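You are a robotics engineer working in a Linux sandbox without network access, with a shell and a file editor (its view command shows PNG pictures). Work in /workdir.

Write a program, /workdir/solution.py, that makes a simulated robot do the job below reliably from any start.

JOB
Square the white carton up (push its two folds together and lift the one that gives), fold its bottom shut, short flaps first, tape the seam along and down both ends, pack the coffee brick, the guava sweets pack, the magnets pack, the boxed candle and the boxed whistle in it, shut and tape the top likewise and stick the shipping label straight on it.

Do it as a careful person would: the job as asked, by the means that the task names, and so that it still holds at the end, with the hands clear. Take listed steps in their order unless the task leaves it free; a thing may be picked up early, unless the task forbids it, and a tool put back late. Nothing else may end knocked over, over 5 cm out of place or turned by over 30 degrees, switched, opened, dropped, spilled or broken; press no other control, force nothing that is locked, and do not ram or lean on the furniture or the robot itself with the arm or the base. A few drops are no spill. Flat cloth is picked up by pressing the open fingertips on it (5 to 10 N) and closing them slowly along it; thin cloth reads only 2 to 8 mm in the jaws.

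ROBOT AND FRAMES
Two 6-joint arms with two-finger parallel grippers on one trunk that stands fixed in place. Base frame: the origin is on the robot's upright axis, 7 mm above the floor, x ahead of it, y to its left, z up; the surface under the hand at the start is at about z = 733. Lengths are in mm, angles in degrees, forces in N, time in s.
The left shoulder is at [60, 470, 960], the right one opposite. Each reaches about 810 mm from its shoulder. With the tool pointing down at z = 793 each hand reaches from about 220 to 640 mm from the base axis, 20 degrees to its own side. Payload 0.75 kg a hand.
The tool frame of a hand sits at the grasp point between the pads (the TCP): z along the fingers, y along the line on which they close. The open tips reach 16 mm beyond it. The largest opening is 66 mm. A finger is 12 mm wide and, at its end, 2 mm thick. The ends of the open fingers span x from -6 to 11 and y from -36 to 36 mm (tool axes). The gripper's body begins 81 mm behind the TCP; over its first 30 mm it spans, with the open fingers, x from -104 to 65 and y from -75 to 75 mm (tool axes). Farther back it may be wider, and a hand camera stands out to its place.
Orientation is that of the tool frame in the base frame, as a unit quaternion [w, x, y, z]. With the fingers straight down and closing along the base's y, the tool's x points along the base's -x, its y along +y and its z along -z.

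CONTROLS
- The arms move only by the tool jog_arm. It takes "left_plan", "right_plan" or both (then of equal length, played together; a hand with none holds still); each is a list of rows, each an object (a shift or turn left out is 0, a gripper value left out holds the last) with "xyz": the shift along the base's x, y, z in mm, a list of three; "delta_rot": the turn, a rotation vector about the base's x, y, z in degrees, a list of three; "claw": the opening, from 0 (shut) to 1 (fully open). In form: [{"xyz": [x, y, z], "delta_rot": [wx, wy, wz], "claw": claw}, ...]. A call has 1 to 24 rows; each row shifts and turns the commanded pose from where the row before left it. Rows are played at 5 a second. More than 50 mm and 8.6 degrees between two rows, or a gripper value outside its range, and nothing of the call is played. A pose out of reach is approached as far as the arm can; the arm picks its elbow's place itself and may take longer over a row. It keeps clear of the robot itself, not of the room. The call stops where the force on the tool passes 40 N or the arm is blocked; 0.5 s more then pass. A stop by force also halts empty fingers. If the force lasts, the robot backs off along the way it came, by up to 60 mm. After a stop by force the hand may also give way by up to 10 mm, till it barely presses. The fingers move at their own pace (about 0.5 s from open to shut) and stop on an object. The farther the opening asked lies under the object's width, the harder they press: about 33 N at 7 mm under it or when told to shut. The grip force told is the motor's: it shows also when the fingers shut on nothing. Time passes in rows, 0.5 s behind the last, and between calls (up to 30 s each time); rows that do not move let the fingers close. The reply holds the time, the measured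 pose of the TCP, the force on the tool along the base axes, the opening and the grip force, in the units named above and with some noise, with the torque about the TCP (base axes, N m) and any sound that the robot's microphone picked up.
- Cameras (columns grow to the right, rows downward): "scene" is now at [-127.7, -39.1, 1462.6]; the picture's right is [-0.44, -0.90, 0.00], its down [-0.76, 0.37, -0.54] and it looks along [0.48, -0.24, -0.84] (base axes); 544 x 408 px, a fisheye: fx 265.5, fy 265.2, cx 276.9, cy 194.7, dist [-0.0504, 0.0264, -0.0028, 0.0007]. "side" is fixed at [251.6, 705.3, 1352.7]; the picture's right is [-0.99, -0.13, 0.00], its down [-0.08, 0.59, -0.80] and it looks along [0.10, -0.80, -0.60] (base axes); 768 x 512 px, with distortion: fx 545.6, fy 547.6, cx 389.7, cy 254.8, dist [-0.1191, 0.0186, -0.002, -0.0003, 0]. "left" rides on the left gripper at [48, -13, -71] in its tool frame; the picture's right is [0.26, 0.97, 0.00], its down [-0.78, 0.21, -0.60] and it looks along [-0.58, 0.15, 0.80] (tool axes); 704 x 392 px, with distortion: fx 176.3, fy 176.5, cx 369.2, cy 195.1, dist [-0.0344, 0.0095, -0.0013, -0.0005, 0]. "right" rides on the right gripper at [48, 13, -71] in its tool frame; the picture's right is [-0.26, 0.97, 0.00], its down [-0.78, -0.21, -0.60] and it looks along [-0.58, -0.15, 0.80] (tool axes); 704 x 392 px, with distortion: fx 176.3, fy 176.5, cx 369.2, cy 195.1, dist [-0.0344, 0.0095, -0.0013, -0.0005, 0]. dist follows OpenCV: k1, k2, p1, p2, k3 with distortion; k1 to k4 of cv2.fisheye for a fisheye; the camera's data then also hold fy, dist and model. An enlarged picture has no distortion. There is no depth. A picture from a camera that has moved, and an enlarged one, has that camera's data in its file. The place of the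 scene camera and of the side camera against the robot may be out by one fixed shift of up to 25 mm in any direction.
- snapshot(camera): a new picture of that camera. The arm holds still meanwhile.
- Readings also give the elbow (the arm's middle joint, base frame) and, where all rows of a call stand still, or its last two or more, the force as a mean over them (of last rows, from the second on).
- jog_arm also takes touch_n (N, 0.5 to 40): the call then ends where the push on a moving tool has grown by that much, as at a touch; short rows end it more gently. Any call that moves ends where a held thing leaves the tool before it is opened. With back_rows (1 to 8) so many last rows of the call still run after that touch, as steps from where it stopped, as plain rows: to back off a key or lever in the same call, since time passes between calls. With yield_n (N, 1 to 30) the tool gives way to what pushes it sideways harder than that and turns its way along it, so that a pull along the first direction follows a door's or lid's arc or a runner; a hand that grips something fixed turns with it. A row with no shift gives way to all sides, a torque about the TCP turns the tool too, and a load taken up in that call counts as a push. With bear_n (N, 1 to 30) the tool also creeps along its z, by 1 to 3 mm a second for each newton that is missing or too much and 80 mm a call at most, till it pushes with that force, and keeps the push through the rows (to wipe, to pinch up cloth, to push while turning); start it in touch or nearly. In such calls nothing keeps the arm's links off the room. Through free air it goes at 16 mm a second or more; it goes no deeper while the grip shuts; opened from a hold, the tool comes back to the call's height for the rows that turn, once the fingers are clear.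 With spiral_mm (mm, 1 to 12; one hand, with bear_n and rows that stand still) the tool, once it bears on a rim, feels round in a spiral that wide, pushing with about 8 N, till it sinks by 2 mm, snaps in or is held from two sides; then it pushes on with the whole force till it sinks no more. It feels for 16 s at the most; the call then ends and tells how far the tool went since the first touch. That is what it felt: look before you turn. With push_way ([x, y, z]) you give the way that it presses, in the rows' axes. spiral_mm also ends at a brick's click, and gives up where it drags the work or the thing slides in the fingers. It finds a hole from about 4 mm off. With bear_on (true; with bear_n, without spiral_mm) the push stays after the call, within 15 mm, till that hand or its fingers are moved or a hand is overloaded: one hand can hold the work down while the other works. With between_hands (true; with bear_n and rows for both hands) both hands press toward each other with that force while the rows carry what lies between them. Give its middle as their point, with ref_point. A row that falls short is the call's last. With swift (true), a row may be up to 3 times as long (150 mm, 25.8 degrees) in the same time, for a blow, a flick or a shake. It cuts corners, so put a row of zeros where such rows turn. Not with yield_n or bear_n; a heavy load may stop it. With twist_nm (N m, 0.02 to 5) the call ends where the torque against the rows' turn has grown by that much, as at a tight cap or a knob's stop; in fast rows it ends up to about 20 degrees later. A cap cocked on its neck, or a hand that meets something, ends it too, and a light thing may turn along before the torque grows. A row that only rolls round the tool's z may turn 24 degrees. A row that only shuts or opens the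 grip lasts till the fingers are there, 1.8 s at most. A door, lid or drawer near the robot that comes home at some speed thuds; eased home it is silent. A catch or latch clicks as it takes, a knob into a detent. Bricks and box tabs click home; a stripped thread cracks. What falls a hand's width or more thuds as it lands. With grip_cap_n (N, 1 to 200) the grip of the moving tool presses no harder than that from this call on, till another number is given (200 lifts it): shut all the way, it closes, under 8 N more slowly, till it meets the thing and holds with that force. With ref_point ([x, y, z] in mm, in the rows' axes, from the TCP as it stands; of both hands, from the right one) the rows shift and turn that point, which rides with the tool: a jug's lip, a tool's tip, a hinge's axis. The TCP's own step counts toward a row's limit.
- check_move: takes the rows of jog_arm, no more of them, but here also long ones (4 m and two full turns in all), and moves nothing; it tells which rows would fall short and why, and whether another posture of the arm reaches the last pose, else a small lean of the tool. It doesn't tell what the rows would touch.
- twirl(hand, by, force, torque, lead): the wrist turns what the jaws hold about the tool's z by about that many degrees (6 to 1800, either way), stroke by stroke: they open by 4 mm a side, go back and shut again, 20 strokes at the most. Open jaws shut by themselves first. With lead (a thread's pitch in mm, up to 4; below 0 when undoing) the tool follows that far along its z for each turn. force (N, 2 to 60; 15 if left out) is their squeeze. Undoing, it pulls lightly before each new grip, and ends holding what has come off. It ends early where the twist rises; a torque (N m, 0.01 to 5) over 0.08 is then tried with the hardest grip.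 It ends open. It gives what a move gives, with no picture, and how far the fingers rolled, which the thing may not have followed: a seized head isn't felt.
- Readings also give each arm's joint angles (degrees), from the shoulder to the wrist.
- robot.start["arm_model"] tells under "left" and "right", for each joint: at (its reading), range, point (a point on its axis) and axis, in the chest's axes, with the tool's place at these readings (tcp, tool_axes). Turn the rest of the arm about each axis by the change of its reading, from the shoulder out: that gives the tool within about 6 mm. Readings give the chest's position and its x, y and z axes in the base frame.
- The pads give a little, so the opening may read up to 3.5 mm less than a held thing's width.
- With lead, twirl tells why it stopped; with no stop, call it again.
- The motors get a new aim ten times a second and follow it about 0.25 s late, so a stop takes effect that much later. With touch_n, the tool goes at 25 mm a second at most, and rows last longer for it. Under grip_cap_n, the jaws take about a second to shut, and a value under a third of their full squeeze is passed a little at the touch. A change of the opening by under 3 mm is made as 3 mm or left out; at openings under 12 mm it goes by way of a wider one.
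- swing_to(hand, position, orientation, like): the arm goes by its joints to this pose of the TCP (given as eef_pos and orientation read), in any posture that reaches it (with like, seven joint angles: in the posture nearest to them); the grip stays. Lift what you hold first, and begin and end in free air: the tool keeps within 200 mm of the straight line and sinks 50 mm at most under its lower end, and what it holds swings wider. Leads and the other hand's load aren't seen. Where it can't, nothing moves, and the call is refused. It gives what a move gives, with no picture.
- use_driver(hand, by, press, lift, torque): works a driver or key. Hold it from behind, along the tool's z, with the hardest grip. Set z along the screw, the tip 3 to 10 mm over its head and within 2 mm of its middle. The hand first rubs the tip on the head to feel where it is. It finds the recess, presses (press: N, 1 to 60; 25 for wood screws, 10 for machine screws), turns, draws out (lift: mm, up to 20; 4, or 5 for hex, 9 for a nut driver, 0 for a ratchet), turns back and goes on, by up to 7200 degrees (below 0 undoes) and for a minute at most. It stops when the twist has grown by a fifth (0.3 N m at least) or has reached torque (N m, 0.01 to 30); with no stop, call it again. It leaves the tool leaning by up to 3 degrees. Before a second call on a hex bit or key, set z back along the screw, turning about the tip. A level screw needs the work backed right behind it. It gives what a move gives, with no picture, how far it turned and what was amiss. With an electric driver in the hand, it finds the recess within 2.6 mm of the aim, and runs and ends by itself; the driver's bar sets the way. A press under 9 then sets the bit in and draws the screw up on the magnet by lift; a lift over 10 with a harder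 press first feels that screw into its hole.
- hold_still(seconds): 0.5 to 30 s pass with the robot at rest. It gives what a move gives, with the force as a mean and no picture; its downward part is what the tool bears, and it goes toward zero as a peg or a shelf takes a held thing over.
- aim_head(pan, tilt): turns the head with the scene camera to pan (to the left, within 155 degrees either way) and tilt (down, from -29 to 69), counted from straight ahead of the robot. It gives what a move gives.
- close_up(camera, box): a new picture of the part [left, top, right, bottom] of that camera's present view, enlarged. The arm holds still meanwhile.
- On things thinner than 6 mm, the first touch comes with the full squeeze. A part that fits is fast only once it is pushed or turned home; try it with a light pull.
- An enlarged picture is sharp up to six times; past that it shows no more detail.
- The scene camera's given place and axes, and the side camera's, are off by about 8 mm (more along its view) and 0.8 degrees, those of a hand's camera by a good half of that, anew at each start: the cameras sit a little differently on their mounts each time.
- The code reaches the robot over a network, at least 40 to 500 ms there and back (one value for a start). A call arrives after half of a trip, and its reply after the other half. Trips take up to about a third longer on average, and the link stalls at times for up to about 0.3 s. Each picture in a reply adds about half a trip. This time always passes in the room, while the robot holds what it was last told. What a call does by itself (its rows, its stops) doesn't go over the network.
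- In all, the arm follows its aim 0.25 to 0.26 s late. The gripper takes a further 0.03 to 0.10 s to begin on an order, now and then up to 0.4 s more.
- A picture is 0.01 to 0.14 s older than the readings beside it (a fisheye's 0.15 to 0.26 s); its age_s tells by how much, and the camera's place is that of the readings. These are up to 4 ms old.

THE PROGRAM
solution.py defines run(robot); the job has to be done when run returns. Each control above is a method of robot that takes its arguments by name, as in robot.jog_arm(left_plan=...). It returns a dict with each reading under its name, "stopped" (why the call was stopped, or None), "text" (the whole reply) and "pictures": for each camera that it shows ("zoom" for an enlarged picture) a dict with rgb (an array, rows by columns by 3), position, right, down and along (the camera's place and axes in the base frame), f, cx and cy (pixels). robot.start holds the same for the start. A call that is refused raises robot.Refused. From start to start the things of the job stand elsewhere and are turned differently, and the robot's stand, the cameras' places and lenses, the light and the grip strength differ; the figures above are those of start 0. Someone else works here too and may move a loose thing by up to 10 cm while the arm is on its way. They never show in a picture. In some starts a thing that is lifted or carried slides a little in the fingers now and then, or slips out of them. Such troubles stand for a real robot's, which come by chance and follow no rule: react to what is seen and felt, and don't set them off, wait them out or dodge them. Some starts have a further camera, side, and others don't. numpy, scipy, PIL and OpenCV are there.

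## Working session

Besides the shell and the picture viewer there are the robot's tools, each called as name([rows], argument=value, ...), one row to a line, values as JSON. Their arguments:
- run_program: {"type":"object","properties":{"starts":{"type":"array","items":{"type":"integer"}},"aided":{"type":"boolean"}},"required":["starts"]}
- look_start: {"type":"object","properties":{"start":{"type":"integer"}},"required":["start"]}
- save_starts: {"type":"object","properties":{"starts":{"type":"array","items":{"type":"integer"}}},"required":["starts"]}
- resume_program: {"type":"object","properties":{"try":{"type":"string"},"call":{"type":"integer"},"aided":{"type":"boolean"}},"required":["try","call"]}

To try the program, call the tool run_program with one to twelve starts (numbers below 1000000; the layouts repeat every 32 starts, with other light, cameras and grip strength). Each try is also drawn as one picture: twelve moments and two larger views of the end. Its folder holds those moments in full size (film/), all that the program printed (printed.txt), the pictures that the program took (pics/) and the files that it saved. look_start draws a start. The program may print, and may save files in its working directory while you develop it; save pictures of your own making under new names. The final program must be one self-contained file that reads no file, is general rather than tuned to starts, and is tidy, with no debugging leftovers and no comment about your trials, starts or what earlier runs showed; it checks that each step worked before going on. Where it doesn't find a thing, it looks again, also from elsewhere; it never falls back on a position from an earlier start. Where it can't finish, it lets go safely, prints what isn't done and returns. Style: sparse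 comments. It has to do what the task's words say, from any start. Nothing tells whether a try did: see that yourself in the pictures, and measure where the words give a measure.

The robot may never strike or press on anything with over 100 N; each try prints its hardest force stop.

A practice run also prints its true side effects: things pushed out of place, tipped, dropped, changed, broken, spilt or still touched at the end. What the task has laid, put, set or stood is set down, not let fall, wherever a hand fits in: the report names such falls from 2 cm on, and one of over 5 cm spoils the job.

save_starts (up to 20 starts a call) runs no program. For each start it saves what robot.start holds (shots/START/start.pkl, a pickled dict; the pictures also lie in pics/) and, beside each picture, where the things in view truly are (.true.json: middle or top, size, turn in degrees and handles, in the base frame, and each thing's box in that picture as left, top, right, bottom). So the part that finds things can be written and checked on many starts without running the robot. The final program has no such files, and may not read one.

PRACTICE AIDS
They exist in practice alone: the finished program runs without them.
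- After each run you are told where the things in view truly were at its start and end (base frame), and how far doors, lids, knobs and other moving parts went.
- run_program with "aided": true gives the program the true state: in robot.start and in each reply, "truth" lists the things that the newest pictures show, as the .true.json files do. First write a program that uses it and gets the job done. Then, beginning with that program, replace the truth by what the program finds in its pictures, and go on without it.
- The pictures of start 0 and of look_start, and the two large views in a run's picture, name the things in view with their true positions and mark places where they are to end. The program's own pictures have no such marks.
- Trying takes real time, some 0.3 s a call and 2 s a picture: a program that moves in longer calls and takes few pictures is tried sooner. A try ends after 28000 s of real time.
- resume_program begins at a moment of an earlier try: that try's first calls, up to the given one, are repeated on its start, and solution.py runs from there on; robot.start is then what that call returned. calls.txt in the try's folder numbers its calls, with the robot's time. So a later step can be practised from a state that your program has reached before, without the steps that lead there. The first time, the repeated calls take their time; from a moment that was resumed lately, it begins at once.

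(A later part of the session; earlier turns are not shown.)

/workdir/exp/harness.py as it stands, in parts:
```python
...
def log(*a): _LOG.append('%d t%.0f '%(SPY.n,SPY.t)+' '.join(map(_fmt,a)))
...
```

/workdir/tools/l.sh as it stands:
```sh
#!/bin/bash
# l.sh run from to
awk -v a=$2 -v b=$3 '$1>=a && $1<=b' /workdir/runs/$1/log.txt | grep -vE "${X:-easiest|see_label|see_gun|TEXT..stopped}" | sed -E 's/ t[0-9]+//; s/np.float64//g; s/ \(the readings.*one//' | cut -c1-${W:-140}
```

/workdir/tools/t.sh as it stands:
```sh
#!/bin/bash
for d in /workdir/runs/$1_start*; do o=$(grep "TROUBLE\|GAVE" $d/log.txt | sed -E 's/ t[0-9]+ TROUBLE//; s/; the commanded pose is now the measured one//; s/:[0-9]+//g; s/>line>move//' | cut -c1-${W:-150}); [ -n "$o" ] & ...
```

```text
truly, at the start (base frame, mm): white carton middle [341.0, -99.0, 739.0], turned -87.0 degrees; coffee brick middle [310.0, 150.0, 755.0], turned -72.0 degrees; white carton inside top [296.0, -101.0, 825.0], turned -87.0 degrees; guava sweets pack middle [436.0, 184.0, 752.0], turned 82.0 degrees; magnets pack middle [523.0, 99.0, 749.0], turned 13.0 degrees; boxed candle middle [581.0, 212.0, 756.0], turned 126.0 degrees; boxed whistle middle [611.0, -53.0, 754.0], turned -38.0 degrees; shipping label middle [570.0, -402.0, 812.0], turned -97.0 degrees; white carton back wall middle [349.0, -269.0, 748.0], turned to 178.0 degrees (shut 90.0, open 0.0); white carton back top flap middle [442.0, -264.0, 748.0], turned to 0.0 degrees (shut 90.0, open 0.0); white carton front top flap middle [435.0, -95.0, 739.0], turned to 0.0 degrees (shut 90.0, open 0.0); white carton left wall middle [339.0, -64.0, 746.0], turned to 2.0 degrees (shut 90.0, open 0.0); white carton left top flap middle [429.0, -60.0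, 746.0], turned to 0.0 degrees (shut 90.0, open 0.0); white carton back bottom flap middle [255.0, -273.0, 748.0], turned to 0.0 degrees (shut 90.0, open 0.0); white carton front bottom flap middle [247.0, -103.0, 739.0], turned to 0.0 degrees (shut 90.0, open 0.0); white carton left bottom flap middle [249.0, -68.0, 746.0], turned to 0.0 degrees (shut 90.0, open 0.0)
truly, at the end (base frame, mm): white carton middle [438.0, -49.0, 789.0], turned -70.0 degrees; coffee brick middle [374.0, -14.0, 762.0], turned 112.0 degrees; white carton inside top [356.0, -78.0, 745.0], turned -70.0 degrees; guava sweets pack middle [407.0, -122.0, 759.0], turned 108.0 degrees; magnets pack middle [372.0, -16.0, 792.0], turned 110.0 degrees; boxed candle middle [308.0, -41.0, 763.0], turned -72.0 degrees; boxed whistle middle [337.0, -133.0, 761.0], turned 119.0 degrees; shipping label middle [320.0, -96.0, 842.0], turned 20.0 degrees; red tape gun middle [466.0, -565.0, 766.0], turned 4.0 degrees; white carton right top flap middle [382.0, -156.0, 836.0], turned to 90.0 degrees (shut 90.0, open 0.0); white carton right wall middle [398.0, -196.0, 789.0], turned to 87.7 degrees (shut 90.0, open 0.0)
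truly, parts that move: white carton back wall turns from 90 (shut) to 0 (open) degrees: 178 at the start, 82.8 to 178 on the way, 92.3 at the end; white carton back top flap turns from 90 (shut) to 0 (open) degrees: 0 at the start, 0 to 90.3 on the way, 90.2 at the end; white carton front top flap turns from 90 (shut) to 0 (open) degrees: 0 at the start, -1.4 to 90.3 on the way, 90 at the end; white carton left wall turns from 90 (shut) to 0 (open) degrees: 2 at the start, 2 to 97.3 on the way, 87.7 at the end; white carton left top flap turns from 90 (shut) to 0 (open) degrees: 0 at the start, -1.3 to 96.3 on the way, 89.9 at the end; white carton back bottom flap turns from 90 (shut) to 0 (open) degrees: 0 at the start, -1.1 to 90.3 on the way, 90 at the end; white carton front bottom flap turns from 90 (shut) to 0 (open) degrees: 0 at the start, -2.4 to 90.2 on the way, 90 at the end; white carton left bottom flap turns from 90 (shut) to 0 (open) degrees: 0 at the start, 0 to 94 on the way, 89.7 at the end

start 145: the program ran to its end; ended at 1711 s after 785 calls; force stops 0; side effects: none; picture: runs/121_start145/film.png
truly, at the start (base frame, mm): white carton middle [360.0, 6.0, 742.0], turned -86.0 degrees; coffee brick middle [354.0, 302.0, 758.0], turned -94.0 degrees; white carton inside top [315.0, 3.0, 828.0], turned -86.0 degrees; guava sweets pack middle [429.0, 219.0, 755.0], turned -113.0 degrees; magnets pack middle [564.0, 157.0, 752.0], turned 87.0 degrees; boxed candle middle [565.0, 302.0, 759.0], turned -95.0 degrees; boxed whistle middle [592.0, 27.0, 757.0], turned 121.0 degrees; shipping label middle [558.0, -275.0, 815.0], turned -82.0 degrees; white carton back wall middle [370.0, -164.0, 751.0], turned to 178.0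 degrees (shut 90.0, open 0.0); white carton back bottom flap middle [277.0, -170.0, 751.0], turned to 0.0 degrees (shut 90.0, open 0.0); white carton front bottom flap middle [266.0, 0.0, 742.0], turned to 0.0 degrees (shut 90.0, open 0.0); white carton back top flap middle [464.0, -158.0, 751.0], turned to 0.0 degrees (shut 90.0, open 0.0); white carton left wall middle [358.0, 41.0, 748.0], turned to 2.0 degrees (shut 90.0, open 0.0); white carton left bottom flap middle [268.0, 35.0, 748.0], turned to 0.0 degrees (shut 90.0, open 0.0); white carton front top flap middle [453.0, 11.0, 742.0], turned to 0.0 degrees (shut 90.0, open 0.0); white carton left top flap middle [447.0, 46.0, 748.0], turned to 0.0 degrees (shut 90.0, open 0.0)
truly, at the end (base frame, mm): white carton middle [431.0, -55.0, 792.0], turned -74.0 degrees; coffee brick middle [368.0, -18.0, 765.0], turned -73.0 degrees; white carton inside top [348.0, -79.0, 748.0], turned -74.0 degrees; guava sweets pack middle [401.0, -128.0, 762.0], turned -74.0 degrees; magnets pack middle [369.0, -22.0, 795.0], turned -74.0 degrees; boxed candle middle [300.0, -40.0, 766.0], turned 106.0 degrees; boxed whistle middle [327.0, -133.0, 764.0], turned 114.0 degrees; shipping label middle [312.0, -93.0, 845.0], turned 16.0 degrees; red tape gun middle [366.0, -468.0, 769.0], turned 7.0 degrees; white carton right top flap middle [369.0, -158.0, 839.0], turned to 89.9 degrees (shut 90.0, open 0.0); white carton right wall middle [383.0, -199.0, 792.0], turned to 87.7 degrees (shut 90.0, open 0.0)
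truly, parts that move: white carton back wall turns from 90 (shut) to 0 (open) degrees: 178 at the start, 82.9 to 178 on the way, 92.3 at the end; white carton back bottom flap turns from 90 (shut) to 0 (open) degrees: 0 at the start, -1.1 to 90.3 on the way, 90 at the end; white carton front bottom flap turns from 90 (shut) to 0 (open) degrees: 0 at the start, -2.1 to 90.2 on the way, 90 at the end; white carton back top flap turns from 90 (shut) to 0 (open) degrees: 0 at the start, -0.5 to 90.3 on the way, 90.2 at the end; white carton left wall turns from 90 (shut) to 0 (open) degrees: 2 at the start, 2 to 97.1 on the way, 87.7 at the end; white carton left bottom flap turns from 90 (shut) to 0 (open) degrees: 0 at the start, 0 to 93 on the way, 89.7 at the end; white carton front top flap turns from 90 (shut) to 0 (open) degrees: 0 at the start, -1.3 to 90.3 on the way, 90 at the end; white carton left top flap turns from 90 (shut) to 0 (open) degrees: 0 at the start, 0 to 94.8 on the way, 89.9 at the end
Failed('the label is not to be seen')

start 147: the program ran to its end; ended at 1173 s after 602 calls; force stops 0; side effects: none; picture: runs/121_start147/film.png
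truly, at the start (base frame, mm): white carton middle [434.0, 76.0, 750.0], turned -78.0 degrees; coffee brick middle [260.0, 247.0, 767.0], turned -95.0 degrees; white carton inside top [390.0, 67.0, 837.0], turned -78.0 degrees; guava sweets pack middle [376.0, 397.0, 764.0], turned 126.0 degrees; magnets pack middle [559.0, 414.0, 761.0], turned 133.0 degrees; boxed candle middle [474.0, 308.0, 768.0], turned 11.0 degrees; boxed whistle middle [365.0, 279.0, 766.0], turned -151.0 degrees; shipping label middle [674.0, -162.0, 824.0], turned -71.0 degrees; white carton front bottom flap middle [342.0, 56.0, 750.0], turned to 0.0 degrees (shut 90.0, open 0.0); white carton back bottom flap middle [378.0, -110.0, 760.0], turned to 0.0 degrees (shut 90.0, open 0.0); white carton left bottom flap middle [338.0, 91.0, 757.0], turned to 0.0 degrees (shut 90.0, open 0.0); white carton back wall middle [470.0, -90.0, 760.0], turned to 178.0 degrees (shut 90.0, open 0.0); white carton left wall middle [426.0, 110.0, 757.0], turned to 2.0 degrees (shut 90.0, open 0.0); white carton front top flap middle [525.0, 96.0, 750.0], turned to 0.0 degrees (shut 90.0, open 0.0); white carton left top flap middle [514.0, 129.0, 757.0], turned to 0.0 degrees (shut 90.0, open 0.0); white carton back top flap middle [561.0, -70.0, 760.0], turned to 0.0 degrees (shut 90.0, open 0.0)
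truly, at the end (base frame, mm): white carton middle [431.0, 32.0, 801.0], turned -78.0 degrees; coffee brick middle [370.0, 75.0, 774.0], turned 105.0 degrees; white carton inside top [346.0, 13.0, 756.0], turned -78.0 degrees; guava sweets pack middle [395.0, -39.0, 771.0], turned -79.0 degrees; magnets pack middle [368.0, 71.0, 804.0], turned 104.0 degrees; boxed candle middle [300.0, 58.0, 775.0], turned -78.0 degrees; boxed whistle middle [322.0, -37.0, 773.0], turned -70.0 degrees; shipping label middle [310.0, 1.0, 853.0], turned 12.0 degrees; red tape gun middle [436.0, -349.0, 778.0], turned 19.0 degrees
truly, parts that move: white carton front bottom flap turns from 90 (shut) to 0 (open) degrees: 0 at the start, -1.6 to 90.3 on the way, 90 at the end; white carton back bottom flap turns from 90 (shut) to 0 (open) degrees: 0 at the start, -1 to 90.3 on the way, 90 at the end; white carton left bottom flap turns from 90 (shut) to 0 (open) degrees: 0 at the start, 0 to 95 on the way, 89.7 at the end; white carton back wall turns from 90 (shut) to 0 (open) degrees: 178 at the start, 82.4 to 178 on the way, 92.3 at the end; white carton left wall turns from 90 (shut) to 0 (open) degrees: 2 at the start, 2 to 97.6 on the way, 87.7 at the end; white carton front top flap turns from 90 (shut) to 0 (open) degrees: 0 at the start, -1.4 to 90.3 on the way, 90.2 at the end; white carton left top flap turns from 90 (shut) to 0 (open) degrees: 0 at the start, -0.4 to 92.9 on the way, 90 at the end; white carton back top flap turns from 90 (shut) to 0 (open) degrees: 0 at the start, -0.9 to 90.3 on the way, 90.2 at the end

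start 149: the program ran to its end; ended at 1288 s after 627 calls; force stops 0; side effects: none; picture: runs/121_start149/film.png
truly, at the start (base frame, mm): white carton middle [391.0, 68.0, 744.0], turned -98.0 degrees; coffee brick middle [323.0, 245.0, 760.0], turned 175.0 degrees; white carton inside top [347.0, 75.0, 830.0], turned -98.0 degrees; guava sweets pack middle [274.0, 395.0, 757.0], turned -53.0 degrees; magnets pack middle [401.0, 388.0, 754.0], turned 34.0 degrees; boxed candle middle [526.0, 245.0, 761.0], turned 12.0 degrees; boxed whistle middle [583.0, 33.0, 759.0], turned -5.0 degrees; shipping label middle [589.0, -177.0, 817.0], turned -127.0 degrees; white carton back wall middle [366.0, -100.0, 753.0], turned to 178.0 degrees (shut 90.0, open 0.0); white carton back bottom flap middle [273.0, -86.0, 753.0], turned to 0.0 degrees (shut 90.0, open 0.0); white carton right bottom flap middle [272.0, -122.0, 747.0], turned to -0.0 degrees (shut 90.0, open 0.0); white carton back top flap middle [459.0, -114.0, 753.0], turned to 0.0 degrees (shut 90.0, open 0.0); white carton front bottom flap middle [298.0, 82.0, 744.0], turned to 0.0 degrees (shut 90.0, open 0.0); white carton left wall middle [396.0, 103.0, 751.0], turned to 2.0 degrees (shut 90.0, open 0.0); white carton left bottom flap middle [307.0, 116.0, 751.0], turned to 0.0 degrees (shut 90.0, open 0.0); white carton front top flap middle [484.0, 54.0, 744.0], turned to 0.0 degrees (shut 90.0, open 0.0)
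truly, at the end (base frame, mm): white carton middle [424.0, 127.0, 794.0], turned -68.0 degrees; coffee brick middle [359.0, 162.0, 767.0], turned 118.0 degrees; white carton inside top [343.0, 94.0, 750.0], turned -68.0 degrees; guava sweets pack middle [396.0, 56.0, 764.0], turned 112.0 degrees; magnets pack middle [351.0, 157.0, 797.0], turned -68.0 degrees; boxed candle middle [288.0, 131.0, 768.0], turned -69.0 degrees; boxed whistle middle [326.0, 42.0, 766.0], turned -66.0 degrees; shipping label middle [309.0, 77.0, 847.0], turned 23.0 degrees; red tape gun middle [425.0, -397.0, 771.0], turned 3.0 degrees; white carton left top flap middle [315.0, 166.0, 841.0], turned to 89.9 degrees (shut 90.0, open 0.0); white carton left wall middle [298.0, 205.0, 794.0], turned to 88.9 degrees (shut 90.0, open 0.0)
truly, parts that move: white carton back wall turns from 90 (shut) to 0 (open) degrees: 178 at the start, 84.4 to 178 on the way, 91.1 at the end; white carton back bottom flap turns from 90 (shut) to 0 (open) degrees: 0 at the start, -1.1 to 90.3 on the way, 90 at the end; white carton right bottom flap turns from 90 (shut) to 0 (open) degrees: -0 at the start, -0 to 123.2 on the way, 89.7 at the end; white carton back top flap turns from 90 (shut) to 0 (open) degrees: 0 at the start, -1.1 to 90.3 on the way, 90.2 at the end; white carton front bottom flap turns from 90 (shut) to 0 (open) degrees: 0 at the start, -2.6 to 90.3 on the way, 90 at the end; white carton left wall turns from 90 (shut) to 0 (open) degrees: 2 at the start, 2 to 95.6 on the way, 88.9 at the end; white carton left bottom flap turns from 90 (shut) to 0 (open) degrees: 0 at the start, 0 to 93.8 on the way, 89.7 at the end; white carton front top flap turns from 90 (shut) to 0 (open) degrees: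 0 at the start, -2.7 to 90.3 on the way, 90.2 at the end

start 150: the program ran to its end; ended at 1451 s after 693 calls; force stops 0; side effects: none; picture: runs/121_start150/film.png
truly, at the start (base frame, mm): white carton middle [428.0, -29.0, 747.0], turned -93.0 degrees; coffee brick middle [273.0, 204.0, 763.0], turned -102.0 degrees; white carton inside top [383.0, -27.0, 834.0], turned -93.0 degrees; guava sweets pack middle [391.0, 288.0, 760.0], turned 140.0 degrees; magnets pack middle [436.0, 171.0, 757.0], turned 114.0 degrees; boxed candle middle [539.0, 291.0, 764.0], turned -97.0 degrees; boxed whistle middle [613.0, 75.0, 762.0], turned -148.0 degrees; shipping label middle [666.0, -241.0, 821.0], turned -82.0 degrees; white carton front bottom flap middle [334.0, -25.0, 747.0], turned to 0.0 degrees (shut 90.0, open 0.0); white carton left bottom flap middle [340.0, 10.0, 754.0], turned to 0.0 degrees (shut 90.0, open 0.0); white carton back bottom flap middle [326.0, -195.0, 757.0], turned to 0.0 degrees (shut 90.0, open 0.0); white carton left wall middle [430.0, 6.0, 754.0], turned to 2.0 degrees (shut 90.0, open 0.0); white carton right bottom flap middle [328.0, -230.0, 750.0], turned to -0.0 degrees (shut 90.0, open 0.0); white carton back wall middle [420.0, -199.0, 757.0], turned to 178.0 degrees (shut 90.0, open 0.0); white carton right wall middle [418.0, -234.0, 750.0], turned to 2.0 degrees (shut 90.0, open 0.0); white carton left top flap middle [519.0, 1.0, 754.0], turned to 0.0 degrees (shut 90.0, open 0.0)
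truly, at the end (base frame, mm): white carton middle [434.0, -58.0, 798.0], turned -72.0 degrees; coffee brick middle [367.0, -22.0, 770.0], turned 108.0 degrees; white carton inside top [351.0, -85.0, 753.0], turned -72.0 degrees; guava sweets pack middle [405.0, -131.0, 767.0], turned -72.0 degrees; magnets pack middle [371.0, -24.0, 800.0], turned -71.0 degrees; boxed candle middle [301.0, -51.0, 771.0], turned 105.0 degrees; boxed whistle middle [330.0, -140.0, 769.0], turned -70.0 degrees; shipping label middle [310.0, -101.0, 850.0], turned 19.0 degrees; red tape gun middle [534.0, -445.0, 774.0], turned 9.0 degrees; white carton right top flap middle [375.0, -163.0, 845.0], turned to 89.9 degrees (shut 90.0, open 0.0); white carton right wall middle [390.0, -204.0, 798.0], turned to 87.9 degrees (shut 90.0, open 0.0)
truly, parts that move: white carton front bottom flap turns from 90 (shut) to 0 (open) degrees: 0 at the start, -2.9 to 90 on the way, 90 at the end; white carton left bottom flap turns from 90 (shut) to 0 (open) degrees: 0 at the start, 0 to 92.7 on the way, 89.7 at the end; white carton back bottom flap turns from 90 (shut) to 0 (open) degrees: 0 at the start, -1 to 90.1 on the way, 90 at the end; white carton left wall turns from 90 (shut) to 0 (open) degrees: 2 at the start, 2 to 93.4 on the way, 87.9 at the end; white carton right bottom flap turns from 90 (shut) to 0 (open) degrees: -0 at the start, -0 to 123.3 on the way, 89.7 at the end; white carton back wall turns from 90 (shut) to 0 (open) degrees: 178 at the start, 86.6 to 178 on the way, 92.1 at the end; white carton right wall turns from 90 (shut) to 0 (open) degrees: 2 at the start, 2 to 93.4 on the way, 87.9 at the end; white carton left top flap turns from 90 (shut) to 0 (open) degrees: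 0 at the start, -2.1 to 94.7 on the way, 89.9 at the end
```

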